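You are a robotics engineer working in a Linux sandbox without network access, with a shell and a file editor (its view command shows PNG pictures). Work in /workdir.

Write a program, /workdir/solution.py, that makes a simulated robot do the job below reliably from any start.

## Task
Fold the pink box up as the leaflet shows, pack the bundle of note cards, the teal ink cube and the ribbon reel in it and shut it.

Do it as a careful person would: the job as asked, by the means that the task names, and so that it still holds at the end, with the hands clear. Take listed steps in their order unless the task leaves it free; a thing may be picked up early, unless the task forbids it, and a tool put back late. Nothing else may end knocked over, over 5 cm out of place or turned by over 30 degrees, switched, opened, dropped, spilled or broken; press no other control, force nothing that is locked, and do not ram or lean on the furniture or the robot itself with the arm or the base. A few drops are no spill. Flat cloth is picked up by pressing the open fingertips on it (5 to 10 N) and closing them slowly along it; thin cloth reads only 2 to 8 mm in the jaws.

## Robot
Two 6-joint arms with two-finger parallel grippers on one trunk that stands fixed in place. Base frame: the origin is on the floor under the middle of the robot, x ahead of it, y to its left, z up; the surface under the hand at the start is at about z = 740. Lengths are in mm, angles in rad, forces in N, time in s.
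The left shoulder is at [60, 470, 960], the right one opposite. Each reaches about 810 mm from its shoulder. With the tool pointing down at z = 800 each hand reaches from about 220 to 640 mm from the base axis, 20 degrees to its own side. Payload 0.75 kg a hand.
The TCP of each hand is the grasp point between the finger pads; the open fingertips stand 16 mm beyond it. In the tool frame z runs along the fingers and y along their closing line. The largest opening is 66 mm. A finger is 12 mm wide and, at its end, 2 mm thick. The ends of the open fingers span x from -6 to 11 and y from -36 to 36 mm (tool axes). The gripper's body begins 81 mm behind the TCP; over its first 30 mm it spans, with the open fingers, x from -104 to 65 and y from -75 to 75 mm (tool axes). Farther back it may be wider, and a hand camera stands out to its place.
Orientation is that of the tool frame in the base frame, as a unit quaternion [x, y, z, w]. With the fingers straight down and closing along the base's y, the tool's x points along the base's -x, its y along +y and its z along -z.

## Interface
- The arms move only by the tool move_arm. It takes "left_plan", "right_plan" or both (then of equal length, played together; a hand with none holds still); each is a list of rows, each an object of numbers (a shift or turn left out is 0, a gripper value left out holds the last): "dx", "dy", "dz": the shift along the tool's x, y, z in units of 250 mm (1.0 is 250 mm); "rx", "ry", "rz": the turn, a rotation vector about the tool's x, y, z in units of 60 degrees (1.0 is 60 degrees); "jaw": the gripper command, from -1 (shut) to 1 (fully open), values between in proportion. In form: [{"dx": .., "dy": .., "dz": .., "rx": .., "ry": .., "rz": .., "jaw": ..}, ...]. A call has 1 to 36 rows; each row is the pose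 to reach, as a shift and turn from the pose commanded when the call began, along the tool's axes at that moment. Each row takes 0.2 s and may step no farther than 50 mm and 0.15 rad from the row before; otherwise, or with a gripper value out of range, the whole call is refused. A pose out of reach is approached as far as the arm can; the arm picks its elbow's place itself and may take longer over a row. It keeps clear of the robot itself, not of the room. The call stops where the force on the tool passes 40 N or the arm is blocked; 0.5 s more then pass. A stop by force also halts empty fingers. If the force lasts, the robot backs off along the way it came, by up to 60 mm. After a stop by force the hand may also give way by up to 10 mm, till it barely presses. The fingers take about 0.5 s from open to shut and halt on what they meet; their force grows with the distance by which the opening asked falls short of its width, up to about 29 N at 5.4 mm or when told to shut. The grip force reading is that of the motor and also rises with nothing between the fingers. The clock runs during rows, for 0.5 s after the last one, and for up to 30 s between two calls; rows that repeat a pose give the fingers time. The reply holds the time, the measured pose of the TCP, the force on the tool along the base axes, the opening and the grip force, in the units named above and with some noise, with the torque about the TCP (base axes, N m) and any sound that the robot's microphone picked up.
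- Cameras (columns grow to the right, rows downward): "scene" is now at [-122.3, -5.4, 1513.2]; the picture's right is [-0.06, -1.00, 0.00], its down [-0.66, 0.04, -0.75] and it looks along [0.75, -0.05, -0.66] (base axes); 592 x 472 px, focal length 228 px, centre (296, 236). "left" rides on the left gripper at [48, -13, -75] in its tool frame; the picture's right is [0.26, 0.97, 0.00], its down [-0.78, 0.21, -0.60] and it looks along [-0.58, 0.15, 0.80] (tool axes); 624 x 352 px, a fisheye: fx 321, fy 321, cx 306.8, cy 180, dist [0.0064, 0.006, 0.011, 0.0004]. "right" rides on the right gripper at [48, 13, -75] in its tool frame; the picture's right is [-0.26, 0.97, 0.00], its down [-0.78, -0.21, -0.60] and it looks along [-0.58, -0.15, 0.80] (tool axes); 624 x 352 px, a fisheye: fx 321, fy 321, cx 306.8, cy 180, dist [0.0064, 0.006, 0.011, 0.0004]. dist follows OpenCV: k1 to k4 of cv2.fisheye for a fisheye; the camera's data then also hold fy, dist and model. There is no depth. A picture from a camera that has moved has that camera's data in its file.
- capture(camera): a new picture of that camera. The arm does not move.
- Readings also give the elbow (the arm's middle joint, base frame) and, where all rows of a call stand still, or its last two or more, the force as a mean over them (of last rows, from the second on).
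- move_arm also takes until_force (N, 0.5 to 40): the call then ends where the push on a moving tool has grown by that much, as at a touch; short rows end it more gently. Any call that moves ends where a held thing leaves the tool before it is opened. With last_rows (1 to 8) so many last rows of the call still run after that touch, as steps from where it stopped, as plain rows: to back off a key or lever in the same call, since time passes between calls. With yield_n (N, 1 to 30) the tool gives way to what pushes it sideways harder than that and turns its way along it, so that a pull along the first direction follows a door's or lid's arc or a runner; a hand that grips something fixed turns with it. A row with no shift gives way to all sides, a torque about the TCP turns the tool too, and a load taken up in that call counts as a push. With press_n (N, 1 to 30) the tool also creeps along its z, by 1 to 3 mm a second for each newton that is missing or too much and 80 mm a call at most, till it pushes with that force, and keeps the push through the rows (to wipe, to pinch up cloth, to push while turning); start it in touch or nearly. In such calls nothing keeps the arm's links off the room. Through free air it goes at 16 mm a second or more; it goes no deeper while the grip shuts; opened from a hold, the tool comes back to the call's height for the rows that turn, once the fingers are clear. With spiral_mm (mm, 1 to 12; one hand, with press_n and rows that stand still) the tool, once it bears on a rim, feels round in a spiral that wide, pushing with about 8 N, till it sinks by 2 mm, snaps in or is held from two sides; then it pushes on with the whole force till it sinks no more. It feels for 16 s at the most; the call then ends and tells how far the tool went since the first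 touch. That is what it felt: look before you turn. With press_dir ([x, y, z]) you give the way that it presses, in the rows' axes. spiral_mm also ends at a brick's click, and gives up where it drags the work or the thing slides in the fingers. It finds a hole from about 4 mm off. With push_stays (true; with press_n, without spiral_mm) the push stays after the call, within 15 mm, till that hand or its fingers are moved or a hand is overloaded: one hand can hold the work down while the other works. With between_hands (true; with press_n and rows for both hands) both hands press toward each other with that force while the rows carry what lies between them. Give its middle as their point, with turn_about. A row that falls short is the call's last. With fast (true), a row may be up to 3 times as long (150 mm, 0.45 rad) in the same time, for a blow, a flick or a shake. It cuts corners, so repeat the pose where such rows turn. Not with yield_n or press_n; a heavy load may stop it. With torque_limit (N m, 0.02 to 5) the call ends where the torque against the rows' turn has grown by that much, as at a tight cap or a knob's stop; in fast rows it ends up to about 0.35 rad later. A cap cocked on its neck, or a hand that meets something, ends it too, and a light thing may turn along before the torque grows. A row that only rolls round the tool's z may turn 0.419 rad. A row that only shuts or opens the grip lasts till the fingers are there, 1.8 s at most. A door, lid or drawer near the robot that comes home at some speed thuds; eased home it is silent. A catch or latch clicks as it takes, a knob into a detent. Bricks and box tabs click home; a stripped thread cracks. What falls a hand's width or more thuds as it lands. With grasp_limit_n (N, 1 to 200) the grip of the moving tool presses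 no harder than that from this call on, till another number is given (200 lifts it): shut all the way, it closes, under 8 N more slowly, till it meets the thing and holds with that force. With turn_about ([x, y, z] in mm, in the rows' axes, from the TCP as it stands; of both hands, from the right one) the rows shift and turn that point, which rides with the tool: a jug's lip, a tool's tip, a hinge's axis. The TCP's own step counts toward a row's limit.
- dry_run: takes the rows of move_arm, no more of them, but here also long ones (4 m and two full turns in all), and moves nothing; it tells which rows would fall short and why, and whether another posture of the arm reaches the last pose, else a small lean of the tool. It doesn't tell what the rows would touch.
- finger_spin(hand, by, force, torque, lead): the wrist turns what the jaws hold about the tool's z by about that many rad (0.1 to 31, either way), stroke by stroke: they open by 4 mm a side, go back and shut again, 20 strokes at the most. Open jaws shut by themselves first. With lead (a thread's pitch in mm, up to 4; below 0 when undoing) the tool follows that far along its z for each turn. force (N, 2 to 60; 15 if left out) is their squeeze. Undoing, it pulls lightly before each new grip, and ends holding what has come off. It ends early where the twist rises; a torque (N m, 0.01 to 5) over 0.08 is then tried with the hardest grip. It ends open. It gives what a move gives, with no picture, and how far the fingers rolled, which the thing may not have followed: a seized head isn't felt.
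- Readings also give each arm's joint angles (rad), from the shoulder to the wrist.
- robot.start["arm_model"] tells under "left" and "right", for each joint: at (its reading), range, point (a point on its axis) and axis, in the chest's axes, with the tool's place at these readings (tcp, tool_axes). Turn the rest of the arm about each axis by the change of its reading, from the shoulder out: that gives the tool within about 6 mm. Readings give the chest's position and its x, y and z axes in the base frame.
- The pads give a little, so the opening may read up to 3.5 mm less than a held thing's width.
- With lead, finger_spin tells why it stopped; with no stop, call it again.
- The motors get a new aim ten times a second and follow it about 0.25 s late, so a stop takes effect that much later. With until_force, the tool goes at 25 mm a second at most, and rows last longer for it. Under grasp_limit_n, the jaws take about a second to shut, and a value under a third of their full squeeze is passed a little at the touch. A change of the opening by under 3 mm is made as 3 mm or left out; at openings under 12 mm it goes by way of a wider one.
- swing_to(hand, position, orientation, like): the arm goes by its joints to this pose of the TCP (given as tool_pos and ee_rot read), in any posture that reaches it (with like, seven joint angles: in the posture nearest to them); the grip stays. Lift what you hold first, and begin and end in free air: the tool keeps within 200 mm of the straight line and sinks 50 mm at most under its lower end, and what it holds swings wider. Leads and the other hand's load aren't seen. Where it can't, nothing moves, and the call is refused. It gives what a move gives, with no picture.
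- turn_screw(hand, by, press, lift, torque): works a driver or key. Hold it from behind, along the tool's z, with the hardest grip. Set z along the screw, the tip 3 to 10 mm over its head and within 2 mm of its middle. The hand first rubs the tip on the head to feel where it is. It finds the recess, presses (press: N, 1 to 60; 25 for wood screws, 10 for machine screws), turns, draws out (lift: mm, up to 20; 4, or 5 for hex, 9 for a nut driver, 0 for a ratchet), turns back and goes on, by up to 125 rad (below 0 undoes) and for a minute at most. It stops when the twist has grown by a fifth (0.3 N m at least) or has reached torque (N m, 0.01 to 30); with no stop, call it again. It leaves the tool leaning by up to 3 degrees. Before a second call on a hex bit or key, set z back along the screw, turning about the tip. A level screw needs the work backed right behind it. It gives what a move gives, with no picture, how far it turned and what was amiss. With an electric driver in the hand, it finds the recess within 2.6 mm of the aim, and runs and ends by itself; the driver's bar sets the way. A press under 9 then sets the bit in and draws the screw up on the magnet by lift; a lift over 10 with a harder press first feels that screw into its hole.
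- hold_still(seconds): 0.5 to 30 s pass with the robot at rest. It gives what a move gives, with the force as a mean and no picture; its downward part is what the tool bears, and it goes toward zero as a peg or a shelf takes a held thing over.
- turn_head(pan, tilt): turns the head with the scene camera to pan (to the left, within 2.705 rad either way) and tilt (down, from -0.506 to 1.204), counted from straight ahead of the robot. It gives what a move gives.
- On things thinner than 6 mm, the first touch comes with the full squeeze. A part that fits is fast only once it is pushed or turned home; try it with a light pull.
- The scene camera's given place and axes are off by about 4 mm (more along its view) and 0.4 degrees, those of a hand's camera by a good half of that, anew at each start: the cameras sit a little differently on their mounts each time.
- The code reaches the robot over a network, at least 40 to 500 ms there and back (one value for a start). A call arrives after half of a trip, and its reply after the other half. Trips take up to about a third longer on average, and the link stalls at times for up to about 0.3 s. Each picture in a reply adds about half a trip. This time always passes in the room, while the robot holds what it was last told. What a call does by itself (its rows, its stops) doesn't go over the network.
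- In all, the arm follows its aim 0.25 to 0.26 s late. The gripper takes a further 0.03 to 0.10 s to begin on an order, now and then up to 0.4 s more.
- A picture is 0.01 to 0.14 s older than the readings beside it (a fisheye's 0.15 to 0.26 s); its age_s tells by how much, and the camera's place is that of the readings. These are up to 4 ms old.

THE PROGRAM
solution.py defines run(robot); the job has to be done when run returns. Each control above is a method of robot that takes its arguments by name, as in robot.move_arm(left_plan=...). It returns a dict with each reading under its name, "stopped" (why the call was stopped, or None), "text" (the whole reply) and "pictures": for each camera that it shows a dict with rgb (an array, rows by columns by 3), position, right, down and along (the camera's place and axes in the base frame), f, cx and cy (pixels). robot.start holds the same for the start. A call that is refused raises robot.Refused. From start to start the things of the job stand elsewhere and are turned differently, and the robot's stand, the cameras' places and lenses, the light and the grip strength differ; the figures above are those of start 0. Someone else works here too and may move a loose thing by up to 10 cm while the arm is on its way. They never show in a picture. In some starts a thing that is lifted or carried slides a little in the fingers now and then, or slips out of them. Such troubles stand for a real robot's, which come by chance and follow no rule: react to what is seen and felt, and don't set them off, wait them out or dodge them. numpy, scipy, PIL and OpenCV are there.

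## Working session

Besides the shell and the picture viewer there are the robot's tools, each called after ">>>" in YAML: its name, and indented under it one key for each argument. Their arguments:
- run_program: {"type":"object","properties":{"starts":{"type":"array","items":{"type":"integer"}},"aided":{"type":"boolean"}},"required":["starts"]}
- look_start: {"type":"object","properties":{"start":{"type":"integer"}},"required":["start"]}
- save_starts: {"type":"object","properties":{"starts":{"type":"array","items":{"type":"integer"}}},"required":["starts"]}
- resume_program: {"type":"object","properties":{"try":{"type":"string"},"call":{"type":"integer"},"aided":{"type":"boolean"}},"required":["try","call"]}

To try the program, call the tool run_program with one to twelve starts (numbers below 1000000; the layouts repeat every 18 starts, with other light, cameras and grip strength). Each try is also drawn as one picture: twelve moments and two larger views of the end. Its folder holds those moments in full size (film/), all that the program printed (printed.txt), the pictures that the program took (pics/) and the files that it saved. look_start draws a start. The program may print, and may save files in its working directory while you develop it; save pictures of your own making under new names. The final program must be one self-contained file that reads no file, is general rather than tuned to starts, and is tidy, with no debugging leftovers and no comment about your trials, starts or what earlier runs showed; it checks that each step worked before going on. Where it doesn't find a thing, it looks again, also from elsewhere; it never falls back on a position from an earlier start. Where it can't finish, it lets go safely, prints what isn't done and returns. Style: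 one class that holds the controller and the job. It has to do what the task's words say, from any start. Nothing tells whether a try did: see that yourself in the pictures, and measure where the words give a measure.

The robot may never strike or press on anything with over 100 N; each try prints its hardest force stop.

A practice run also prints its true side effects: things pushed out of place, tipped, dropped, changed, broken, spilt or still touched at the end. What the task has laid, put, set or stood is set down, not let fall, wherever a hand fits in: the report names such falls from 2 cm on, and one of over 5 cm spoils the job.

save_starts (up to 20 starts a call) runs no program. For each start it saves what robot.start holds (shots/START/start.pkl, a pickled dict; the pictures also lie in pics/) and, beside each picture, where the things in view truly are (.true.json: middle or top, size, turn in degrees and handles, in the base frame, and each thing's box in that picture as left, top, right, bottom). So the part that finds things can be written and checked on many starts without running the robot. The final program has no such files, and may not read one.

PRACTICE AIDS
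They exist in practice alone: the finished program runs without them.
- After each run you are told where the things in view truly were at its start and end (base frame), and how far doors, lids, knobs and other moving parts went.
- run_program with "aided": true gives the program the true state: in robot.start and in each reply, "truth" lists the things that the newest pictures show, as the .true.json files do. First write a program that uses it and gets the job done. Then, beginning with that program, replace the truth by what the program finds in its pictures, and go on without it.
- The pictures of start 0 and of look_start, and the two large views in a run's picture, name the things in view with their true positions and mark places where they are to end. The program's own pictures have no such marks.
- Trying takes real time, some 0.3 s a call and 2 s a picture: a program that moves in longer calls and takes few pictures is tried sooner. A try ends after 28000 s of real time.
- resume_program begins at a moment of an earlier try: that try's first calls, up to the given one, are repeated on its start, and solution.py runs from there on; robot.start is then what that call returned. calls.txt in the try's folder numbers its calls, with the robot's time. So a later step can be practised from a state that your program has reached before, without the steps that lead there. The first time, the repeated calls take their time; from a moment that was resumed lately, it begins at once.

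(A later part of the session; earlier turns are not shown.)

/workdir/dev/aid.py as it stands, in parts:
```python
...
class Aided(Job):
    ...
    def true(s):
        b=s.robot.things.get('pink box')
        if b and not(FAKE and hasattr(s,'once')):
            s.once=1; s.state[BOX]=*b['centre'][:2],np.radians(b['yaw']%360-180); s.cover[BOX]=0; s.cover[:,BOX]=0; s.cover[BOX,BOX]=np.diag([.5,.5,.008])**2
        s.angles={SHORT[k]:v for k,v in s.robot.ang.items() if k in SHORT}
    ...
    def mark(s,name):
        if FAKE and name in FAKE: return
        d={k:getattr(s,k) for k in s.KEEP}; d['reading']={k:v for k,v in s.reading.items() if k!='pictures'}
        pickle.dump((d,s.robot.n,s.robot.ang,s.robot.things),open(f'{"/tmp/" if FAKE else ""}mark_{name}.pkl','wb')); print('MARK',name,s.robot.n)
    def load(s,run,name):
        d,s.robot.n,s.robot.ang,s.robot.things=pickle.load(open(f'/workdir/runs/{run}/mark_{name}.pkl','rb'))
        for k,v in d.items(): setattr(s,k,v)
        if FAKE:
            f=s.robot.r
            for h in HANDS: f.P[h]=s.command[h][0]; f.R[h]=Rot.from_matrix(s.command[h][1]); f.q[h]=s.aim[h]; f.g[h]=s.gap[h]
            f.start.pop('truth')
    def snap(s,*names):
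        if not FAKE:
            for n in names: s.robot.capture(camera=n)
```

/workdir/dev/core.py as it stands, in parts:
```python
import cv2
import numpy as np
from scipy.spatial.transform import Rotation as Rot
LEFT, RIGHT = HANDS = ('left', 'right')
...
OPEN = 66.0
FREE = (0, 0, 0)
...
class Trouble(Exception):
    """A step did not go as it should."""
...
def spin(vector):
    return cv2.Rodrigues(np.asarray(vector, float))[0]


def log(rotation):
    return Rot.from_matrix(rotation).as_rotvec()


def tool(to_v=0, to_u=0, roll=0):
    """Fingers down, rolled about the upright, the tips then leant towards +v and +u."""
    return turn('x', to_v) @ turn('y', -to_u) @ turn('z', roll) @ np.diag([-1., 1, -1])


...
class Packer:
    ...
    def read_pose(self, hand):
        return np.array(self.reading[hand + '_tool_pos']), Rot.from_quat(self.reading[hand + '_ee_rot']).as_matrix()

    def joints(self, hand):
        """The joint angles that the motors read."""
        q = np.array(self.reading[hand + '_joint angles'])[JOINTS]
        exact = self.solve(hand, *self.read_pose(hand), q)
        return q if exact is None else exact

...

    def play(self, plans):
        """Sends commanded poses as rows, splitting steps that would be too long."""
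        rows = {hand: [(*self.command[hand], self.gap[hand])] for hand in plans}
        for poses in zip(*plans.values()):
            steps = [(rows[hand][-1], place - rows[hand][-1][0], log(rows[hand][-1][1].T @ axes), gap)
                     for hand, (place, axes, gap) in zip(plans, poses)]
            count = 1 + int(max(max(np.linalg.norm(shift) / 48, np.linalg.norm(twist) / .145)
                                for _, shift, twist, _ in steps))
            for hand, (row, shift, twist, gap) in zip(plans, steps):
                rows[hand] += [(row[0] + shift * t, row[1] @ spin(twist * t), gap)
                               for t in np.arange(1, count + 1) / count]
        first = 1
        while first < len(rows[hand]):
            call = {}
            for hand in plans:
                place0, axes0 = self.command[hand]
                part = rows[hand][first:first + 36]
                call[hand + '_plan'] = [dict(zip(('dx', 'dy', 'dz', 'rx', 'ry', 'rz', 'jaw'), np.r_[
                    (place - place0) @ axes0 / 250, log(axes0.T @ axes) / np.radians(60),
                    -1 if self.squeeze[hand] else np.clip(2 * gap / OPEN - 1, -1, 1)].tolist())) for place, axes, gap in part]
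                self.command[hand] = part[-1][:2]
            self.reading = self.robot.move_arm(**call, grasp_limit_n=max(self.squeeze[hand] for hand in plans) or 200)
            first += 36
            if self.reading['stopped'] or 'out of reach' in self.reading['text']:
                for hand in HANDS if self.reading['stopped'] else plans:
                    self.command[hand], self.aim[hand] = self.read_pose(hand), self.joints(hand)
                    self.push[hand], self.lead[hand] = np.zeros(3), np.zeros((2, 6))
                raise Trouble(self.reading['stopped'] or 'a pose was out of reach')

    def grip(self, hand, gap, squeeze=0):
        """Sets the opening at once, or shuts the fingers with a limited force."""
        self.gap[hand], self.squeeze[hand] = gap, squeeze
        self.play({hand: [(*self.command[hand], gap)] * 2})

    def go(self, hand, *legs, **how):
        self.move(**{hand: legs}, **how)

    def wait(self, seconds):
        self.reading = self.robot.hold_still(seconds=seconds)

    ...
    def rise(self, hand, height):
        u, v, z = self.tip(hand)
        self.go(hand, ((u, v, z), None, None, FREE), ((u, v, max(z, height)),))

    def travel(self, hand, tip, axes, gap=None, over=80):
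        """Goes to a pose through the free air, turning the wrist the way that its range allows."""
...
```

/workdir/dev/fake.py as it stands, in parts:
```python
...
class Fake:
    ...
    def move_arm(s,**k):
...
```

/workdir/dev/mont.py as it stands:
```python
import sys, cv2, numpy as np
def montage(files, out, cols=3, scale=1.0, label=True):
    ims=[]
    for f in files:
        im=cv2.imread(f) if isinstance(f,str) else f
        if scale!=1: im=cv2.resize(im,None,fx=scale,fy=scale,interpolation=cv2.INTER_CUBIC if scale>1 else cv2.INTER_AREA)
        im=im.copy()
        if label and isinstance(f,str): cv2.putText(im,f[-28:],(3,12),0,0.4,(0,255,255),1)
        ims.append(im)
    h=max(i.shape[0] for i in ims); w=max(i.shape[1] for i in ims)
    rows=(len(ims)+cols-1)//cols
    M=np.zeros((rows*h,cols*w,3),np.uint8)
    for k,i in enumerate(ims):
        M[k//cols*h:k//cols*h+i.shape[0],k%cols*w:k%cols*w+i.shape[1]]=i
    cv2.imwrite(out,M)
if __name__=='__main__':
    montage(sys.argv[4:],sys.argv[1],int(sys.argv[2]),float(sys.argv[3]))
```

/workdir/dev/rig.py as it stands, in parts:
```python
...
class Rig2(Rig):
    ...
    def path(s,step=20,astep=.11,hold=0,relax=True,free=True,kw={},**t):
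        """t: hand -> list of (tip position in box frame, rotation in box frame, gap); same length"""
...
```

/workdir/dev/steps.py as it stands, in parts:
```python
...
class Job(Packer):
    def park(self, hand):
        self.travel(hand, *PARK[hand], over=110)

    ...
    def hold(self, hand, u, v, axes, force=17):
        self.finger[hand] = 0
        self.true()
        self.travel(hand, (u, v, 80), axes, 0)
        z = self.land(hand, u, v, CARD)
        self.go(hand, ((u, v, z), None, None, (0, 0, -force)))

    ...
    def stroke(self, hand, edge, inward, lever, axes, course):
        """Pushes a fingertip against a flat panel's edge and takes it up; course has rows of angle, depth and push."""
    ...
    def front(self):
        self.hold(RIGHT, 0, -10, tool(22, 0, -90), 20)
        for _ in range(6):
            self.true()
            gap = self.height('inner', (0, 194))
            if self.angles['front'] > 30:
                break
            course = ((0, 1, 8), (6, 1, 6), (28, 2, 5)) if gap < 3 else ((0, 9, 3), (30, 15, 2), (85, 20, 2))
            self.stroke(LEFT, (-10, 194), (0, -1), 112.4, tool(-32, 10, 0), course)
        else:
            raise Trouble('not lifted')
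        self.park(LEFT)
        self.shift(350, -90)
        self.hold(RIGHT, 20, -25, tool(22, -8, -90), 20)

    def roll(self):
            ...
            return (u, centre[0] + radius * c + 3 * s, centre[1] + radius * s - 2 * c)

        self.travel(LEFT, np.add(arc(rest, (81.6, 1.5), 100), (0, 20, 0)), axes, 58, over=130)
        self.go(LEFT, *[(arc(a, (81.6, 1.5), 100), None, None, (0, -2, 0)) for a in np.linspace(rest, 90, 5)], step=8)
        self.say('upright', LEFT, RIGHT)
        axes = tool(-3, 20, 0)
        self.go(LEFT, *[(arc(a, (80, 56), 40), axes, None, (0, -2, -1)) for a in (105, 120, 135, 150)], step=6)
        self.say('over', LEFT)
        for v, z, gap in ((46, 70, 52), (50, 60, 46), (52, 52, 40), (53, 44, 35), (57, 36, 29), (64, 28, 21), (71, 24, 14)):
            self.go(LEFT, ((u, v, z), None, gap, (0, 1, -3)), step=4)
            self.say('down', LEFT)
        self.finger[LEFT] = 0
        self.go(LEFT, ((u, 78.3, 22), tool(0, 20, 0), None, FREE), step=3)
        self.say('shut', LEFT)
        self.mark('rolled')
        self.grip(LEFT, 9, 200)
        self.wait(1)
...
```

```bash
cd /workdir; cat > solution.py <<'E'
import sys; sys.path.insert(0,'/workdir/dev')
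from aid import *
L,R=HANDS
def run(robot):
    g=Aided(robot); g.load('054_start5','ears')
    g.hold(R, 0, -10, tool(22, 0, -90), 20)
    def say(tag,*h):
        A=g.robot.ang; t=g.tip(L)
        print(f"r{np.hypot(t[1]-81.6,t[2]):.1f} z{t[2]:.0f} u{t[0]:.0f} {A['fw']:.1f}/{A['wt']:.1f}/{A['iw']:.1f}",end='\n' if tag=='off' else ' | ')
    g.say=say
    for f in (6,8,10,12):
        for lean,creep in ((-32,0),(-32,3),(-20,0),(-20,3)):
            g.true(); print(f,lean,creep,end=' ')
            g.stroke(L, (-10, 194), (0, -1), 112.4, tool(lean, 10, 0), ((0,1,f),(13,1+creep,f)))
E
```

```text
(no output)
```

>>> resume_program:
  try: "054_start5"
  call: 195
  aided: true

```text
start 5: the program ran to its end; ended at 985 s after 196 calls; force stops 0; side effects: order box is still touched; picture: runs/060_start5/film.png
truly, at the start (base frame, mm): pink box middle [409.0, -114.0, 741.0], turned -176.0 degrees; bundle of note cards middle [460.0, 163.0, 757.0], turned -86.0 degrees; pink box inside top [409.0, -116.0, 743.0], turned -176.0 degrees; teal ink cube middle [369.0, 157.0, 757.0], turned -86.0 degrees; ribbon reel middle [293.0, 151.0, 757.0], turned -86.0 degrees; order board middle [383.0, 158.0, 744.0], turned -86.0 degrees; folded yellow t-shirt middle [381.0, 411.0, 792.0], turned -90.0 degrees; pink box inner wall middle [398.0, 53.0, 741.0], turned to -0.0 degrees (shut 90.0, open 0.0); folded yellow t-shirt middle [387.0, 405.0, 771.0], turned -89.0 degrees; pink box wall top middle [400.0, 23.0, 741.0], turned to -0.0 degrees (shut 90.0, open 0.0); pink box right side middle [291.0, -122.0, 741.0], turned to 0.0 degrees (shut 90.0, open 0.0); pink box right front ear middle [284.0, -15.0, 741.0], turned to -0.0 degrees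 (shut 90.0, open 0.0); folded yellow t-shirt middle [390.0, 409.0, 750.0], turned -91.0 degrees; pink box front wall middle [402.0, -6.0, 741.0], turned to -0.0 degrees (shut 90.0, open 0.0); pink box right back ear middle [298.0, -230.0, 741.0], turned to 0.0 degrees (shut 90.0, open 0.0); pink box left front ear middle [520.0, 1.0, 741.0], turned to -0.0 degrees (shut 90.0, open 0.0)
truly, at the end (base frame, mm): pink box middle [414.0, -178.0, 741.0], turned 179.0 degrees; bundle of note cards middle [460.0, 163.0, 757.0], turned -86.0 degrees; pink box inside top [414.0, -179.0, 743.0], turned 179.0 degrees; teal ink cube middle [369.0, 157.0, 757.0], turned -86.0 degrees; ribbon reel middle [293.0, 151.0, 757.0], turned -86.0 degrees; pink box inner wall middle [418.0, -12.0, 758.0], turned to 8.0 degrees (shut 90.0, open 0.0); pink box wall top middle [417.0, -40.0, 748.0], turned to 6.2 degrees (shut 90.0, open 0.0); pink box right back ear middle [349.0, -256.0, 769.0], turned to 86.2 degrees (shut 90.0, open 0.0); pink box left back ear middle [476.0, -259.0, 770.0], turned to 85.9 degrees (shut 90.0, open 0.0); pink box back wall middle [411.0, -286.0, 741.0], turned to 0.1 degrees (shut 90.0, open 0.0); pink box right side middle [321.0, -176.0, 768.0], turned to 87.7 degrees (shut 90.0, open 0.0); pink box front wall middle [416.0, -70.0, 744.0], turned to 6.5 degrees (shut 90.0, open 0.0); pink box left side middle [507.0, -180.0, 768.0], turned to 86.6 degrees (shut 90.0, open 0.0); pink box right front ear middle [352.0, -96.0, 769.0], turned to 85.9 degrees (shut 90.0, open 0.0); pink box left front ear middle [480.0, -99.0, 770.0], turned to 85.6 degrees (shut 90.0, open 0.0); order board middle [383.0, 158.0, 744.0], turned -86.0 degrees
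truly, parts that move: pink box inner wall turns from 90 (shut) to 0 (open) degrees: -0 at the start, -0.3 to 21.7 on the way, 8 at the end; pink box wall top turns from 90 (shut) to 0 (open) degrees: -0 at the start, -0.4 to 18.2 on the way, 6.2 at the end; pink box right side turns from 90 (shut) to 0 (open) degrees: 0 at the start, 0 to 88 on the way, 87.7 at the end; pink box right front ear turns from 90 (shut) to 0 (open) degrees: -0 at the start, -0 to 86.3 on the way, 85.9 at the end; pink box front wall turns from 90 (shut) to 0 (open) degrees: -0 at the start, -0 to 18.8 on the way, 6.5 at the end; pink box right back ear turns from 90 (shut) to 0 (open) degrees: 0 at the start, 0 to 86.6 on the way, 86.2 at the end; pink box left front ear turns from 90 (shut) to 0 (open) degrees: -0 at the start, -0 to 86 on the way, 85.6 at the end; pink box left side turns from 90 (shut) to 0 (open) degrees: 86.9 at the start, 86.6 to 86.9 on the way, 86.6 at the end
[land r -0.3] 6 -32 0 [land l -0.5] r105.4 z33 u-14 0.7/1.0/0.8 | r128.2 z36 u-10 0.7/1.0/0.8
6 -32 3 [land l -0.2] r106.4 z31 u-9 12.5/7.8/6.9 | r128.0 z36 u-9 -0.0/0.2/0.3
6 -20 0 [land l -0.3] r111.3 z27 u-10 5.3/9.1/8.6 | r126.5 z31 u-10 0.0/-0.1/0.0
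6 -20 3 [land l -0.2] r110.0 z28 u-9 3.1/11.4/11.2 | r126.0 z33 u-10 0.1/-0.1/-0.0
8 -32 0 [land l -0.2] r102.2 z37 u-15 0.4/-0.4/-0.3 | r132.0 z41 u-10 0.4/-0.4/-0.3
8 -32 3 [land l -0.4] r108.0 z31 u-8 -0.0/16.3/17.0 | r127.7 z38 u-11 -0.0/4.8/6.7
8 -20 0 [land l -0.3] r103.0 z33 u-15 12.0/11.8/13.2 | r129.4 z39 u-9 -0.0/5.6/7.5
8 -20 3 [land l -0.1] r100.1 z32 u-14 11.8/12.7/14.2 | r127.3 z36 u-11 0.0/5.7/7.6
10 -32 0 [land l -0.4] r101.6 z34 u-17 12.5/10.9/12.1 | r129.5 z38 u-10 -0.0/5.6/7.5
10 -32 3 [land l -0.4] r98.0 z34 u-16 13.0/11.6/12.9 | r128.9 z38 u-10 0.0/5.6/7.5
10 -20 0 [land l -0.1] r100.1 z34 u-16 13.1/12.3/13.7 | r128.8 z40 u-9 -0.0/5.6/7.4
10 -20 3 [land l -0.3] r97.0 z36 u-14 14.5/13.3/14.7 | r129.7 z41 u-9 1.4/5.7/7.6
12 -32 0 [land l -0.2] r98.6 z36 u-16 14.4/11.2/12.5 | r129.3 z41 u-10 2.6/5.9/7.7
12 -32 3 [land l -0.0] r97.6 z35 u-17 15.1/11.1/12.4 | r130.7 z41 u-10 3.2/5.9/7.7
12 -20 0 [land l -0.2] r97.8 z35 u-18 15.7/11.4/12.7 | r130.0 z40 u-11 4.1/6.0/7.8
12 -20 3 [land l -0.1] r94.7 z35 u-19 17.5/11.8/13.1 | r131.0 z40 u-11 6.5/6.2/8.0
```

```bash
cd /workdir; python3 - <<'E'
s=open('dev/steps.py').read()
s=s.replace("((0, 1, 8), (6, 1, 6), (28, 2, 5)) if gap < 3","((0, 1, 8), (13, 4, 7), (24, 5, 6)) if gap < 3").replace("112.4, tool(-32, 10, 0), course)","112.4, tool(-22 if gap < 3 else -32, 10, 0), course)")
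open('dev/steps.py','w').write(s)
E
cat > solution.py <<'E'
import sys; sys.path.insert(0,'/workdir/dev')
from aid import *
L,R=HANDS
def run(robot):
    g=Aided(robot); g.load('054_start5','ears')
    g.front(); g.mark('lifted'); g.roll()
    g.park(L); g.park(R); g.mark('front')
    g.snap('scene')
E
```

```text
(no output)
```

>>> resume_program:
  try: "054_start5"
  call: 195
  aided: true

```text
start 5: the program crashed; ended at 729 s after 50 calls; force stops 0; side effects: order box is still touched; order box front is still touched; order box inner is still touched; picture: runs/061_start5/film.png
truly, at the start (base frame, mm): pink box middle [409.0, -114.0, 741.0], turned -176.0 degrees; bundle of note cards middle [460.0, 163.0, 757.0], turned -86.0 degrees; pink box inside top [409.0, -116.0, 743.0], turned -176.0 degrees; teal ink cube middle [369.0, 157.0, 757.0], turned -86.0 degrees; ribbon reel middle [293.0, 151.0, 757.0], turned -86.0 degrees; order board middle [383.0, 158.0, 744.0], turned -86.0 degrees; folded yellow t-shirt middle [381.0, 411.0, 792.0], turned -90.0 degrees; pink box inner wall middle [398.0, 53.0, 741.0], turned to -0.0 degrees (shut 90.0, open 0.0); folded yellow t-shirt middle [387.0, 405.0, 771.0], turned -89.0 degrees; pink box wall top middle [400.0, 23.0, 741.0], turned to -0.0 degrees (shut 90.0, open 0.0); pink box right side middle [291.0, -122.0, 741.0], turned to 0.0 degrees (shut 90.0, open 0.0); pink box right front ear middle [284.0, -15.0, 741.0], turned to -0.0 degrees (shut 90.0, open 0.0); folded yellow t-shirt middle [390.0, 409.0, 750.0], turned -91.0 degrees; pink box front wall middle [402.0, -6.0, 741.0], turned to -0.0 degrees (shut 90.0, open 0.0); pink box right back ear middle [298.0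, -230.0, 741.0], turned to 0.0 degrees (shut 90.0, open 0.0); pink box left front ear middle [520.0, 1.0, 741.0], turned to -0.0 degrees (shut 90.0, open 0.0)
truly, at the end (base frame, mm): pink box middle [353.0, -94.0, 741.0], turned 179.0 degrees; bundle of note cards middle [460.0, 163.0, 757.0], turned -86.0 degrees; pink box inside top [353.0, -96.0, 743.0], turned 179.0 degrees; teal ink cube middle [369.0, 157.0, 757.0], turned -86.0 degrees; ribbon reel middle [293.0, 151.0, 757.0], turned -86.0 degrees; pink box right front ear middle [292.0, -15.0, 768.0], turned to 89.6 degrees (shut 90.0, open 0.0); pink box wall top middle [354.0, -15.0, 794.0], turned to 97.2 degrees (shut 90.0, open 0.0); pink box inner wall middle [354.0, -30.0, 770.0], turned to 58.2 degrees (shut 90.0, open 0.0); pink box front wall middle [354.0, -12.0, 768.0], turned to 88.8 degrees (shut 90.0, open 0.0); pink box left back ear middle [414.0, -176.0, 768.0], turned to 86.1 degrees (shut 90.0, open 0.0); pink box back wall middle [351.0, -203.0, 741.0], turned to 0.0 degrees (shut 90.0, open 0.0); pink box left side middle [444.0, -96.0, 768.0], turned to 90.2 degrees (shut 90.0, open 0.0); pink box right side middle [261.0, -93.0, 768.0], turned to 90.2 degrees (shut 90.0, open 0.0); pink box right back ear middle [289.0, -173.0, 768.0], turned to 86.5 degrees (shut 90.0, open 0.0); pink box left front ear middle [416.0, -17.0, 768.0], turned to 89.6 degrees (shut 90.0, open 0.0); pink box lid middle [349.0, -306.0, 742.0], turned to -0.0 degrees (shut 90.0, open 0.0)
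truly, parts that move: pink box inner wall turns from 90 (shut) to 0 (open) degrees: -0 at the start, -1.5 to 58.2 on the way, 58.2 at the end; pink box wall top turns from 90 (shut) to 0 (open) degrees: -0 at the start, -0.1 to 97.4 on the way, 97.2 at the end; pink box right side turns from 90 (shut) to 0 (open) degrees: 0 at the start, 0 to 90.2 on the way, 90.2 at the end; pink box right front ear turns from 90 (shut) to 0 (open) degrees: -0 at the start, -0 to 93.9 on the way, 89.6 at the end; pink box front wall turns from 90 (shut) to 0 (open) degrees: -0 at the start, -0 to 90.6 on the way, 88.8 at the end; pink box right back ear turns from 90 (shut) to 0 (open) degrees: 0 at the start, 0 to 86.6 on the way, 86.5 at the end; pink box left front ear turns from 90 (shut) to 0 (open) degrees: -0 at the start, -0 to 94.2 on the way, 89.6 at the end; pink box left side turns from 90 (shut) to 0 (open) degrees: 86.9 at the start, 85.9 to 90.2 on the way, 90.2 at the end
[land r -0.2] [land l -0.5]   up | l -12 177 49 e -2 -2 5 F -5 12 -6 g66.0 | 415 -180 741 -1  iw=14 wt=20 rs=88 rfe=86 fw=10 rbe=86 lfe=86 lbe=86 ls=87
off | 415 -180 741 -1  iw=-2 wt=5 fw=0
[land l -0.3]   up | l -9 88 94 e 1 -1 1 F -16 25 0 g66.0 | 415 -181 741 -1  iw=7 wt=15 rfe=88 fw=79 lfe=88
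off | 415 -181 741 0  iw=1 wt=8 rfe=86 fw=43 lfe=86
shifted | 353 -93 742 -1  rs=87
[land r -0.5] MARK lifted 236
upright | l -37 86 98 e -2 1 -3 F -6 15 -0 g57.8 | r 19 -28 4 e -1 -2 -0 F 4 5 8 g0.0 | 353 -94 741 -1  iw=4 wt=11 rfe=89 fw=84 lfe=89 ls=86
over | l -36 48 76 e -1 1 -1 F -7 21 2 g57.5 | 353 -94 741 -1  iw=13 wt=52 rfe=93 fw=91 lfe=93
down | l -36 45 68 e -1 -2 -2 F -8 17 4 g52.4 | 353 -94 741 -1  iw=12 wt=65 rfe=94 lfe=94
down | l -36 48 61 e -1 -2 1 F 2 -6 8 g46.6 | 353 -94 741 -1  wt=81 rs=88 rfe=89 fw=86 lfe=90 ls=88
down | l -36 51 54 e -1 -1 2 F -5 7 8 g39.8 | 353 -94 741 -1  wt=93 rs=90 fw=83 ls=90
down | l -36 51 49 e -1 -2 5 F -6 12 11 g36.0 | 353 -94 741 -1  iw=23 wt=90 fw=85
down | l -35 55 39 e 0 -2 3 F -1 -2 9 g29.2 | 353 -94 741 -1  iw=34 wt=97 fw=88
  !! 245 stopped in row 4 (left hand): the held thing left the tool; the commanded pose is now the measured one
Traceback (most recent call last):
  File "solution.py", line 6, in run
    g.front(); g.mark('lifted'); g.roll()
                                 ~~~~~~^^
  File "/workdir/dev/steps.py", line 215, in roll
    self.go(LEFT, ((u, v, z), None, gap, (0, 1, -3)), step=4)
    ~~~~~~~^^^^^^^^^^^^^^^^^^^^^^^^^^^^^^^^^^^^^^^^^^^^^^^^^^
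  File "/workdir/dev/core.py", line 295, in go
    self.move(**{hand: legs}, **how)
    ~~~~~~~~~^^^^^^^^^^^^^^^^^^^^^^^
  File "/workdir/dev/core.py", line 254, in move
    self.play(plans)
    ~~~~~~~~~^^^^^^^
  File "/workdir/dev/core.py", line 287, in play
    raise Trouble(self.reading['stopped'] or 'a pose was out of reach')
core.Trouble: stopped in row 4 (left hand): the held thing left the tool; the commanded pose is now the measured one
```

```bash
cd /workdir; python3 - <<'E'
s=open('dev/core.py').read()
a=s.index("    def play(self"); b=s.index("    def grip(self")
s=s[:a]+'''    def play(self, plans):
        """Sends commanded poses as rows, splitting steps that would be too long."""
        rows = {hand: [self.command[hand]] for hand in plans}
        sources = []
        for index, poses in enumerate(zip(*plans.values())):
            steps = [(rows[hand][-1], place - rows[hand][-1][0], log(rows[hand][-1][1].T @ axes), gap)
                     for hand, (place, axes, gap) in zip(plans, poses)]
            count = 1 + int(max(max(np.linalg.norm(shift) / 48, np.linalg.norm(twist) / .145)
                                for _, shift, twist, _ in steps))
            sources += [index] * count
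            for hand, (row, shift, twist, gap) in zip(plans, steps):
                rows[hand] += [(row[0] + shift * t, row[1] @ spin(twist * t), gap)
                               for t in np.arange(1, count + 1) / count]
        for first in range(0, len(sources), 36):
            call = {}
            for hand in plans:
                place0, axes0 = self.command[hand]
                part = rows[hand][first + 1:first + 37]
                call[hand + '_plan'] = [dict(zip(('dx', 'dy', 'dz', 'rx', 'ry', 'rz', 'jaw'), np.r_[
                    (place - place0) @ axes0 / 250, log(axes0.T @ axes) / np.radians(60),
                    -1 if self.squeeze[hand] else np.clip(2 * gap / OPEN - 1, -1, 1)].tolist())) for place, axes, gap in part]
                self.command[hand] = part[-1][:2]
            before = self.reading
            self.reading = self.robot.move_arm(**call, grasp_limit_n=max(self.squeeze[hand] for hand in plans) or 200)
            why = self.reading['stopped'] or ''
            if why or 'out of reach' in self.reading['text']:
                print(why, [(r[k + '_tool_pos'], r[k + '_wrist_force']) for k in HANDS if k not in plans for r in (before, self.reading)])
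                for hand in plans:
                    self.command[hand] = self.read_pose(hand)
                row = re.search(r'row (\\d+)', why)
                if 'left the tool' in why and row and not any(self.squeeze[hand] for hand in plans):
                    return self.play({hand: plan[sources[first + int(row[1]) - 1]:] for hand, plan in plans.items()})
                for hand in plans:
                    self.aim[hand], self.push[hand], self.lead[hand] = self.joints(hand), np.zeros(3), np.zeros((2, 6))
                raise Trouble(why or 'a pose was out of reach')

'''+s[b:]
s=s.replace("import cv2\n","import re\n\nimport cv2\n",1)
open('dev/core.py','w').write(s)
E
cat > solution.py <<'E'
import sys; sys.path.insert(0,'/workdir/dev')
from aid import *
L,R=HANDS
def run(robot):
    g=Aided(robot); g.load('061_start5','lifted')
    g.roll(); g.say('end',R)
    g.park(L); g.park(R); g.mark('front')
    g.snap('scene')
E
```

```text
(no output)
```

>>> resume_program:
  try: "061_start5"
  call: 236
  aided: true

```text
start 5: the program ran to its end; ended at 753 s after 21 calls; force stops 0; side effects: none; picture: runs/062_start5/film.png
truly, at the start (base frame, mm): pink box middle [409.0, -114.0, 741.0], turned -176.0 degrees; bundle of note cards middle [460.0, 163.0, 757.0], turned -86.0 degrees; pink box inside top [409.0, -116.0, 743.0], turned -176.0 degrees; teal ink cube middle [369.0, 157.0, 757.0], turned -86.0 degrees; ribbon reel middle [293.0, 151.0, 757.0], turned -86.0 degrees; order board middle [383.0, 158.0, 744.0], turned -86.0 degrees; folded yellow t-shirt middle [381.0, 411.0, 792.0], turned -90.0 degrees; pink box inner wall middle [398.0, 53.0, 741.0], turned to -0.0 degrees (shut 90.0, open 0.0); folded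 yellow t-shirt middle [387.0, 405.0, 771.0], turned -89.0 degrees; pink box wall top middle [400.0, 23.0, 741.0], turned to -0.0 degrees (shut 90.0, open 0.0); pink box right side middle [291.0, -122.0, 741.0], turned to 0.0 degrees (shut 90.0, open 0.0); pink box right front ear middle [284.0, -15.0, 741.0], turned to -0.0 degrees (shut 90.0, open 0.0); folded yellow t-shirt middle [390.0, 409.0, 750.0], turned -91.0 degrees; pink box front wall middle [402.0, -6.0, 741.0], turned to -0.0 degrees (shut 90.0, open 0.0); pink box right back ear middle [298.0, -230.0, 741.0], turned to 0.0 degrees (shut 90.0, open 0.0); pink box left front ear middle [520.0, 1.0, 741.0], turned to -0.0 degrees (shut 90.0, open 0.0)
truly, at the end (base frame, mm): pink box middle [352.0, -92.0, 742.0], turned 179.0 degrees; bundle of note cards middle [460.0, 163.0, 757.0], turned -86.0 degrees; pink box inside top [352.0, -94.0, 743.0], turned 179.0 degrees; teal ink cube middle [369.0, 157.0, 757.0], turned -86.0 degrees; ribbon reel middle [293.0, 151.0, 757.0], turned -86.0 degrees; pink box lid flap middle [346.0, -402.0, 742.0], turned to 0.0 degrees (shut 90.0, open 0.0); pink box lid middle [348.0, -304.0, 741.0], turned to 0.0 degrees (shut 90.0, open 0.0); order board middle [383.0, 158.0, 744.0], turned -86.0 degrees; pink box left lid wing middle [456.0, -309.0, 742.0], turned to 0.2 degrees (shut 90.0, open 0.0); folded yellow t-shirt middle [381.0, 411.0, 792.0], turned -90.0 degrees; pink box right lid wing middle [241.0, -305.0, 742.0], turned to 0.1 degrees (shut 90.0, open 0.0); folded yellow t-shirt middle [387.0, 405.0, 771.0], turned -89.0 degrees; pink box wall top middle [354.0, 22.0, 786.0], turned to 56.2 degrees (shut 90.0, open 0.0); pink box inner wall middle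 [354.0, 0.0, 805.0], turned to 36.1 degrees (shut 90.0, open 0.0); folded yellow t-shirt middle [390.0, 409.0, 750.0], turned -91.0 degrees; pink box back wall middle [350.0, -201.0, 742.0], turned to -0.0 degrees (shut 90.0, open 0.0)
truly, parts that move: pink box inner wall turns from 90 (shut) to 0 (open) degrees: -0 at the start, -1.5 to 66.2 on the way, 36.1 at the end; pink box wall top turns from 90 (shut) to 0 (open) degrees: -0 at the start, -0.1 to 97.4 on the way, 56.2 at the end; pink box right side turns from 90 (shut) to 0 (open) degrees: 0 at the start, 0 to 90.1 on the way, 88 at the end; pink box right front ear turns from 90 (shut) to 0 (open) degrees: -0 at the start, -0 to 93.9 on the way, 86.3 at the end; pink box front wall turns from 90 (shut) to 0 (open) degrees: -0 at the start, -0 to 90.6 on the way, 50.5 at the end; pink box right back ear turns from 90 (shut) to 0 (open) degrees: 0 at the start, 0 to 86.6 on the way, 86.4 at the end; pink box left front ear turns from 90 (shut) to 0 (open) degrees: -0 at the start, -0 to 94.1 on the way, 86 at the end; pink box left side turns from 90 (shut) to 0 (open) degrees: 86.9 at the start, 85.9 to 90.1 on the way, 87 at the end
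upright | l -37 85 98 e -2 1 -3 F -6 14 0 g57.8 | r 20 -28 4 e -0 -2 -0 F 4 4 7 g0.0 | 353 -94 741 -1  iw=4 wt=12 rs=86 rfe=89 fw=84 rbe=86 lfe=89 lbe=86 ls=86
over | l -36 47 76 e -1 1 -2 F -8 21 3 g57.5 | 353 -94 741 -1  iw=13 wt=53 rfe=93 fw=91 lfe=93
down | l -36 45 68 e -1 -1 -2 F -8 14 6 g52.4 | 353 -94 741 -1  iw=12 wt=64 rfe=94 lfe=94
down | l -36 48 61 e -1 -2 1 F 0 -7 8 g46.6 | 353 -94 741 -1  wt=79 rs=88 rfe=90 fw=87 lfe=90 ls=87
down | l -36 50 54 e -1 -2 2 F -3 6 8 g40.1 | 353 -94 741 -1  wt=92 rs=90 fw=84 ls=90
down | l -36 51 49 e -1 -2 5 F -8 14 11 g36.4 | 353 -94 741 -1  iw=23 wt=90
down | l -35 55 38 e 0 -2 2 F -5 11 8 g28.9 | 353 -94 741 -1  iw=39 wt=97 fw=88
  !! 245 stopped in row 4 (left hand): the held thing left the tool; the commanded pose is now the measured one
stopped in row 4 (left hand): the held thing left the tool; the commanded pose is now the measured one [([373.3, -129.0, 756.2], [3.4, 3.5, 7.7]), ([373.3, -129.3, 756.4], [-1.4, -0.7, 1.8])]
down | l -34 63 32 e 1 -1 4 F -2 -0 8 g20.1 | 353 -94 741 -1  iw=59
down | l -34 65 32 e 1 -6 8 F 7 -19 -3 g17.3 | 353 -95 741 -1  iw=63 wt=96
shut | l -34 74 31 e 1 -4 9 F -0 2 -1 g17.7 | 353 -94 742 -1  
MARK rolled 248
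squeezed | l -34 74 32 e 1 -4 10 F -1 2 0 g17.0 | 353 -94 742 -1  iw=66 wt=95
left | 352 -93 741 -1  iw=36 wt=56 rs=88 rfe=86 fw=51 lfe=86 ls=87
end | r 19 -29 5 e -1 -3 0 F -0 0 0 g0.0 | 352 -93 741 -1  
MARK front 256
```

```bash
cd /workdir; python3 - <<'E'
s=open('dev/core.py').read()
a=s.index("            before = self.reading\n"); b=s.index("    def grip(self")
s=s[:a]+'''            self.reading = self.robot.move_arm(**call, grasp_limit_n=max(self.squeeze[hand] for hand in plans) or 200)
            why = self.reading['stopped'] or ''
            if why or 'out of reach' in self.reading['text']:
                rest = {hand: plans.get(hand) or [(*self.command[hand], self.gap[hand])] * len(plans[next(iter(plans))])
                        for hand in (HANDS if why else plans)}
                for hand in rest:
                    self.command[hand] = self.read_pose(hand)
                row = re.search(r'row (\\d+)', why)
                if 'left the tool' in why and row and not any(self.squeeze.values()):
                    return self.play({hand: plan[sources[first + int(row[1]) - 1]:] for hand, plan in rest.items()})
                for hand in rest:
                    self.aim[hand], self.push[hand], self.lead[hand] = self.joints(hand), np.zeros(3), np.zeros((2, 6))
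                raise Trouble(why or 'a pose was out of reach')

'''+s[b:]
open('dev/core.py','w').write(s)
s=open('dev/steps.py').read()
a=s.index("        for v, z, gap in ((46, 70, 52)")
s=s[:a]+'''        self.go(LEFT, *[((u, v, z), None, gap, (0, 1, -3)) for v, z, gap in ((46, 70, 52), (50, 60, 46), (52, 52, 40), (53, 44, 35))], step=4)
        self.say('down', LEFT)
        self.mark('half')
'''
open('dev/steps.py','w').write(s)
E
cat > solution.py <<'E'
import sys; sys.path.insert(0,'/workdir/dev')
from aid import *
L,R=HANDS
def run(robot):
    g=Aided(robot); g.load('061_start5','lifted')
    g.roll(); u=-35
    for v,z,gap in ((51,32,35),(51,20,35),(52,10,35)):
        g.go(L,((u,v,z),None,gap,(0,0,-2)),step=4); g.say('d',L)
    for v,z,gap in ((56,10,29),(61,11,23),(66,13,17),(71,14,12),(75,14,7)):
        g.go(L,((u,v,z),tool(0,20,0),gap,FREE),step=4); g.say('s',L)
    g.grip(L,9,200); g.wait(1); g.say('squeezed',L); g.mark('squeezed')
    g.grip(L,66); g.rise(L,90); g.say('end',R)
E
```

```text
(no output)
```

>>> resume_program:
  try: "061_start5"
  call: 236
  aided: true

```text
start 5: the program ran to its end; ended at 746 s after 17 calls; force stops 0; side effects: order box is still touched; picture: runs/063_start5/film.png
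truly, at the start (base frame, mm): pink box middle [409.0, -114.0, 741.0], turned -176.0 degrees; bundle of note cards middle [460.0, 163.0, 757.0], turned -86.0 degrees; pink box inside top [409.0, -116.0, 743.0], turned -176.0 degrees; teal ink cube middle [369.0, 157.0, 757.0], turned -86.0 degrees; ribbon reel middle [293.0, 151.0, 757.0], turned -86.0 degrees; order board middle [383.0, 158.0, 744.0], turned -86.0 degrees; folded yellow t-shirt middle [381.0, 411.0, 792.0], turned -90.0 degrees; pink box inner wall middle [398.0, 53.0, 741.0], turned to -0.0 degrees (shut 90.0, open 0.0); folded yellow t-shirt middle [387.0, 405.0, 771.0], turned -89.0 degrees; pink box wall top middle [400.0, 23.0, 741.0], turned to -0.0 degrees (shut 90.0, open 0.0); pink box right side middle [291.0, -122.0, 741.0], turned to 0.0 degrees (shut 90.0, open 0.0); pink box right front ear middle [284.0, -15.0, 741.0], turned to -0.0 degrees (shut 90.0, open 0.0); folded yellow t-shirt middle [390.0, 409.0, 750.0], turned -91.0 degrees; pink box front wall middle [402.0, -6.0, 741.0], turned to -0.0 degrees (shut 90.0, open 0.0); pink box right back ear middle [298.0, -230.0, 741.0], turned to 0.0 degrees (shut 90.0, open 0.0); pink box left front ear middle [520.0, 1.0, 741.0], turned to -0.0 degrees (shut 90.0, open 0.0)
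truly, at the end (base frame, mm): pink box middle [353.0, -94.0, 741.0], turned 179.0 degrees; bundle of note cards middle [460.0, 163.0, 757.0], turned -86.0 degrees; pink box inside top [353.0, -96.0, 743.0], turned 179.0 degrees; teal ink cube middle [369.0, 157.0, 757.0], turned -86.0 degrees; ribbon reel middle [293.0, 151.0, 757.0], turned -86.0 degrees; pink box left back ear middle [414.0, -175.0, 768.0], turned to 86.1 degrees (shut 90.0, open 0.0); pink box wall top middle [354.0, -16.0, 796.0], turned to 69.5 degrees (shut 90.0, open 0.0); pink box back wall middle [351.0, -202.0, 741.0], turned to 0.0 degrees (shut 90.0, open 0.0); pink box left side middle [445.0, -96.0, 768.0], turned to 89.2 degrees (shut 90.0, open 0.0); pink box right front ear middle [292.0, -14.0, 768.0], turned to 89.6 degrees (shut 90.0, open 0.0); pink box inner wall middle [354.0, -19.0, 771.0], turned to 108.8 degrees (shut 90.0, open 0.0); pink box front wall middle [354.0, -12.0, 768.0], turned to 89.8 degrees (shut 90.0, open 0.0); pink box right back ear middle [289.0, -173.0, 768.0], turned to 86.4 degrees (shut 90.0, open 0.0); pink box right side middle [261.0, -92.0, 768.0], turned to 89.8 degrees (shut 90.0, open 0.0); pink box left front ear middle [417.0, -17.0, 768.0], turned to 89.6 degrees (shut 90.0, open 0.0); pink box lid middle [349.0, -305.0, 741.0], turned to -0.0 degrees (shut 90.0, open 0.0)
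truly, parts that move: pink box inner wall turns from 90 (shut) to 0 (open) degrees: -0 at the start, -0 to 109.6 on the way, 108.8 at the end; pink box wall top turns from 90 (shut) to 0 (open) degrees: -0 at the start, -0 to 97.3 on the way, 69.5 at the end; pink box right side turns from 90 (shut) to 0 (open) degrees: 0 at the start, 0 to 90.1 on the way, 89.8 at the end; pink box right front ear turns from 90 (shut) to 0 (open) degrees: -0 at the start, -0 to 92.7 on the way, 89.6 at the end; pink box front wall turns from 90 (shut) to 0 (open) degrees: -0 at the start, -0 to 90.6 on the way, 89.8 at the end; pink box right back ear turns from 90 (shut) to 0 (open) degrees: 0 at the start, 0 to 86.5 on the way, 86.4 at the end; pink box left front ear turns from 90 (shut) to 0 (open) degrees: -0 at the start, -0 to 93.1 on the way, 89.6 at the end; pink box left back ear turns from 90 (shut) to 0 (open) degrees: 86.2 at the start, 86.1 to 86.2 on the way, 86.1 at the end
upright | l -37 86 98 e -2 1 -4 F -6 15 -0 g57.8 | r 20 -28 4 e -0 -2 -0 F 4 4 7 g0.0 | 353 -94 741 -1  iw=4 wt=12 rs=86 rfe=89 fw=84 rbe=86 lfe=89 lbe=86 ls=86
over | l -36 47 76 e -1 0 -2 F -8 20 2 g57.5 | 353 -94 741 -1  iw=12 wt=53 rfe=93 fw=91 lfe=93
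down | l -36 52 48 e -1 -1 4 F -8 14 11 g36.0 | 353 -94 741 -1  iw=30 wt=87 rs=90 rfe=89 fw=85 lfe=89 ls=90
MARK half 240
d | l -34 48 36 e 1 -3 4 F -3 7 8 g36.4 | 353 -94 741 -1  iw=34 wt=97 fw=88
d | l -34 49 24 e 1 -2 4 F 3 -6 8 g34.3 | 353 -94 741 -1  iw=46
d | l -35 50 10 e -0 -2 -0 F 1 -5 6 g34.3 | 353 -94 741 -1  iw=57
s | l -36 55 9 e -1 -1 -1 F 0 -1 -1 g27.5 | 353 -94 741 -1  iw=63
s | l -36 58 9 e -1 -3 -2 F 5 -10 -3 g24.5 | 352 -94 741 -1  iw=71 wt=91
s | l -36 64 10 e -1 -2 -3 F 1 -2 -4 g18.4 | 352 -94 742 -1  iw=92 wt=77 fw=89
  !! 247 stopped in row 3 (left hand): the held thing left the tool; the commanded pose is now the measured one
s | l -36 72 13 e -1 1 -1 F 5 -11 -7 g10.5 | 353 -95 741 -1  iw=109 wt=70
s | l -35 74 15 e -0 -1 1 F 2 -4 -7 g8.8 | 353 -94 743 -1 t1 iw=110 wt=70 fw=90
squeezed | l -35 74 15 e -0 -0 1 F 2 -4 -6 g8.8 | 353 -94 743 -1 t1 bw=1
MARK squeezed 251
end | r 19 -29 4 e -1 -3 -0 F -2 -0 9 g0.0 | 353 -94 741 -1  wt=70 bw=0
```

```bash
cd /workdir; cat > solution.py <<'E'
import sys; sys.path.insert(0,'/workdir/dev')
from aid import *
L,R=HANDS
def run(robot):
    g=Aided(robot); g.load('063_start5','squeezed')
    g.grip(L,66); g.rise(L,90); g.say('end',R); g.true()
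    g.finger[L]=0
    g.travel(L,(-30,73,75),tool(-3,10,90),0)
    g.go(L,((-30,73,62),))
    for f in (3,8,14,20,26):
        g.go(L,((-30,73,57),None,None,(0,0,-f)),step=2); g.say('press',L)
    g.wait(1)
    g.rise(L,90); g.say('up',L); g.mark('pressed')
    g.park(L)
    g.travel(R,(0,20,45),tool(30,0,90),66); g.snap('right')
E
```

```text
(no output)
```

>>> resume_program:
  try: "063_start5"
  call: 251
  aided: true

```text
start 5: the program ran to its end; ended at 785 s after 17 calls; force stops 0; side effects: none; picture: runs/064_start5/film.png
truly, at the start (base frame, mm): pink box middle [409.0, -114.0, 741.0], turned -176.0 degrees; bundle of note cards middle [460.0, 163.0, 757.0], turned -86.0 degrees; pink box inside top [409.0, -116.0, 743.0], turned -176.0 degrees; teal ink cube middle [369.0, 157.0, 757.0], turned -86.0 degrees; ribbon reel middle [293.0, 151.0, 757.0], turned -86.0 degrees; order board middle [383.0, 158.0, 744.0], turned -86.0 degrees; folded yellow t-shirt middle [381.0, 411.0, 792.0], turned -90.0 degrees; pink box inner wall middle [398.0, 53.0, 741.0], turned to -0.0 degrees (shut 90.0, open 0.0); folded yellow t-shirt middle [387.0, 405.0, 771.0], turned -89.0 degrees; pink box wall top middle [400.0, 23.0, 741.0], turned to -0.0 degrees (shut 90.0, open 0.0); pink box right side middle [291.0, -122.0, 741.0], turned to 0.0 degrees (shut 90.0, open 0.0); pink box right front ear middle [284.0, -15.0, 741.0], turned to -0.0 degrees (shut 90.0, open 0.0); folded yellow t-shirt middle [390.0, 409.0, 750.0], turned -91.0 degrees; pink box front wall middle [402.0, -6.0, 741.0], turned to -0.0 degrees (shut 90.0, open 0.0); pink box right back ear middle [298.0, -230.0, 741.0], turned to 0.0 degrees (shut 90.0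, open 0.0); pink box left front ear middle [520.0, 1.0, 741.0], turned to -0.0 degrees (shut 90.0, open 0.0)
truly, at the end (base frame, mm): pink box middle [353.0, -93.0, 741.0], turned 179.0 degrees; bundle of note cards middle [460.0, 163.0, 757.0], turned -86.0 degrees; pink box inside top [353.0, -95.0, 743.0], turned 179.0 degrees; teal ink cube middle [369.0, 157.0, 757.0], turned -86.0 degrees; ribbon reel middle [293.0, 151.0, 757.0], turned -86.0 degrees; pink box wall top middle [355.0, -15.0, 796.0], turned to 69.8 degrees (shut 90.0, open 0.0); pink box inner wall middle [355.0, -19.0, 771.0], turned to 107.7 degrees (shut 90.0, open 0.0); pink box front wall middle [355.0, -11.0, 768.0], turned to 89.7 degrees (shut 90.0, open 0.0); pink box right front ear middle [293.0, -14.0, 768.0], turned to 89.6 degrees (shut 90.0, open 0.0); pink box left front ear middle [418.0, -16.0, 769.0], turned to 89.6 degrees (shut 90.0, open 0.0); pink box right side middle [262.0, -91.0, 768.0], turned to 89.6 degrees (shut 90.0, open 0.0); pink box left side middle [446.0, -95.0, 768.0], turned to 88.8 degrees (shut 90.0, open 0.0); pink box right back ear middle [290.0, -172.0, 768.0], turned to 86.4 degrees (shut 90.0, open 0.0); pink box left back ear middle [415.0, -175.0, 769.0], turned to 86.1 degrees (shut 90.0, open 0.0); pink box back wall middle [351.0, -201.0, 741.0], turned to 0.0 degrees (shut 90.0, open 0.0); pink box lid middle [349.0, -304.0, 741.0], turned to -0.0 degrees (shut 90.0, open 0.0)
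truly, parts that move: pink box inner wall turns from 90 (shut) to 0 (open) degrees: -0 at the start, -0 to 109.6 on the way, 107.7 at the end; pink box wall top turns from 90 (shut) to 0 (open) degrees: -0 at the start, -0 to 97.3 on the way, 69.8 at the end; pink box right side turns from 90 (shut) to 0 (open) degrees: 0 at the start, 0 to 90.1 on the way, 89.6 at the end; pink box right front ear turns from 90 (shut) to 0 (open) degrees: -0 at the start, -0 to 92.7 on the way, 89.6 at the end; pink box front wall turns from 90 (shut) to 0 (open) degrees: -0 at the start, -0 to 90.6 on the way, 89.7 at the end; pink box right back ear turns from 90 (shut) to 0 (open) degrees: 0 at the start, 0 to 86.5 on the way, 86.4 at the end; pink box left front ear turns from 90 (shut) to 0 (open) degrees: -0 at the start, -0 to 93.1 on the way, 89.6 at the end; pink box left back ear turns from 90 (shut) to 0 (open) degrees: 86.2 at the start, 86.1 to 86.2 on the way, 86.1 at the end
end | r 19 -29 4 e -1 -3 -0 F -1 -1 8 g0.0 | 353 -94 741 -1  iw=109 wt=70 rs=90 rfe=90 fw=90 rbe=86 lfe=90 lbe=86 ls=89
press | l -29 74 58 e 1 1 1 F 2 -5 9 g0.0 | 353 -94 741 -1  
press | l -29 74 58 e 1 1 1 F 7 -13 8 g0.0 | 353 -94 741 -1  
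press | l -29 74 58 e 1 1 1 F 3 -6 9 g0.0 | 353 -94 741 -1  
press | l -29 74 58 e 1 1 1 F -1 3 11 g0.0 | 353 -94 741 -1  
press | l -29 74 58 e 1 1 1 F 4 -6 19 g0.0 | 353 -94 741 -1  
up | l -28 73 95 e 1 -1 5 F 6 -11 1 g0.0 | 353 -94 741 -1  
MARK pressed 262
```

```bash
cd /workdir; python3 dev/mont.py dev/v/a.png 1 2 $(ls runs/064_start5/pics/*.png | tail -1); cat dev/rect.py | head -40; ls dev/v; ls runs/038_start5/pics/*.png | head -30
```

```text
from lib import *
def rect(cam,c,th,z=743,s=2.5,U=(-170,170),V=(-350,220)):
    v=V[1]-(np.arange(int((V[1]-V[0])*s))+.5)/s; u=U[1]-(np.arange(int((U[1]-U[0])*s))+.5)/s
    VV,UU=np.meshgrid(v,u)
    X=Rz(th).apply(np.stack([UU,VV,0*UU],-1).reshape(-1,3))+[c[0],c[1],z]
    p=project(cam,X).reshape(*UU.shape,2).astype(np.float32)
    return cv2.remap(cam['rgb'][...,::-1].copy(),p[...,0],p[...,1],cv2.INTER_CUBIC)
def grid(im,s=2.5,U=(-170,170),V=(-350,220),d=50):
    for u in range(-500,500,d):
        y=int((U[1]-u)*s); cv2.line(im,(0,y),(im.shape[1],y),(255,255,255),1); cv2.putText(im,str(u),(2,y-2),0,.4,(0,0,0))
    for v in range(-500,500,d):
        x=int((V[1]-v)*s); cv2.line(im,(x,0),(x,im.shape[0]),(255,255,255),1); cv2.putText(im,str(v),(x+2,10),0,.4,(0,0,0))
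    return im
a.png
all.png
b.png
m.png
runs/038_start5/pics/000_left.png
runs/038_start5/pics/000_right.png
runs/038_start5/pics/000_scene.png
runs/038_start5/pics/002_left.png
runs/038_start5/pics/003_right.png
runs/038_start5/pics/021_right.png
runs/038_start5/pics/025_right.png
runs/038_start5/pics/029_right.png
runs/038_start5/pics/032_right.png
runs/038_start5/pics/036_right.png
runs/038_start5/pics/040_right.png
runs/038_start5/pics/043_right.png
runs/038_start5/pics/047_right.png
runs/038_start5/pics/051_right.png
runs/038_start5/pics/055_right.png
runs/038_start5/pics/059_right.png
runs/038_start5/pics/062_right.png
runs/038_start5/pics/066_right.png
runs/038_start5/pics/070_right.png
runs/038_start5/pics/075_left.png
runs/038_start5/pics/079_left.png
runs/038_start5/pics/082_left.png
runs/038_start5/pics/086_left.png
runs/038_start5/pics/090_left.png
runs/038_start5/pics/093_left.png
runs/038_start5/pics/097_left.png
runs/038_start5/pics/100_left.png
runs/038_start5/pics/104_left.png
```

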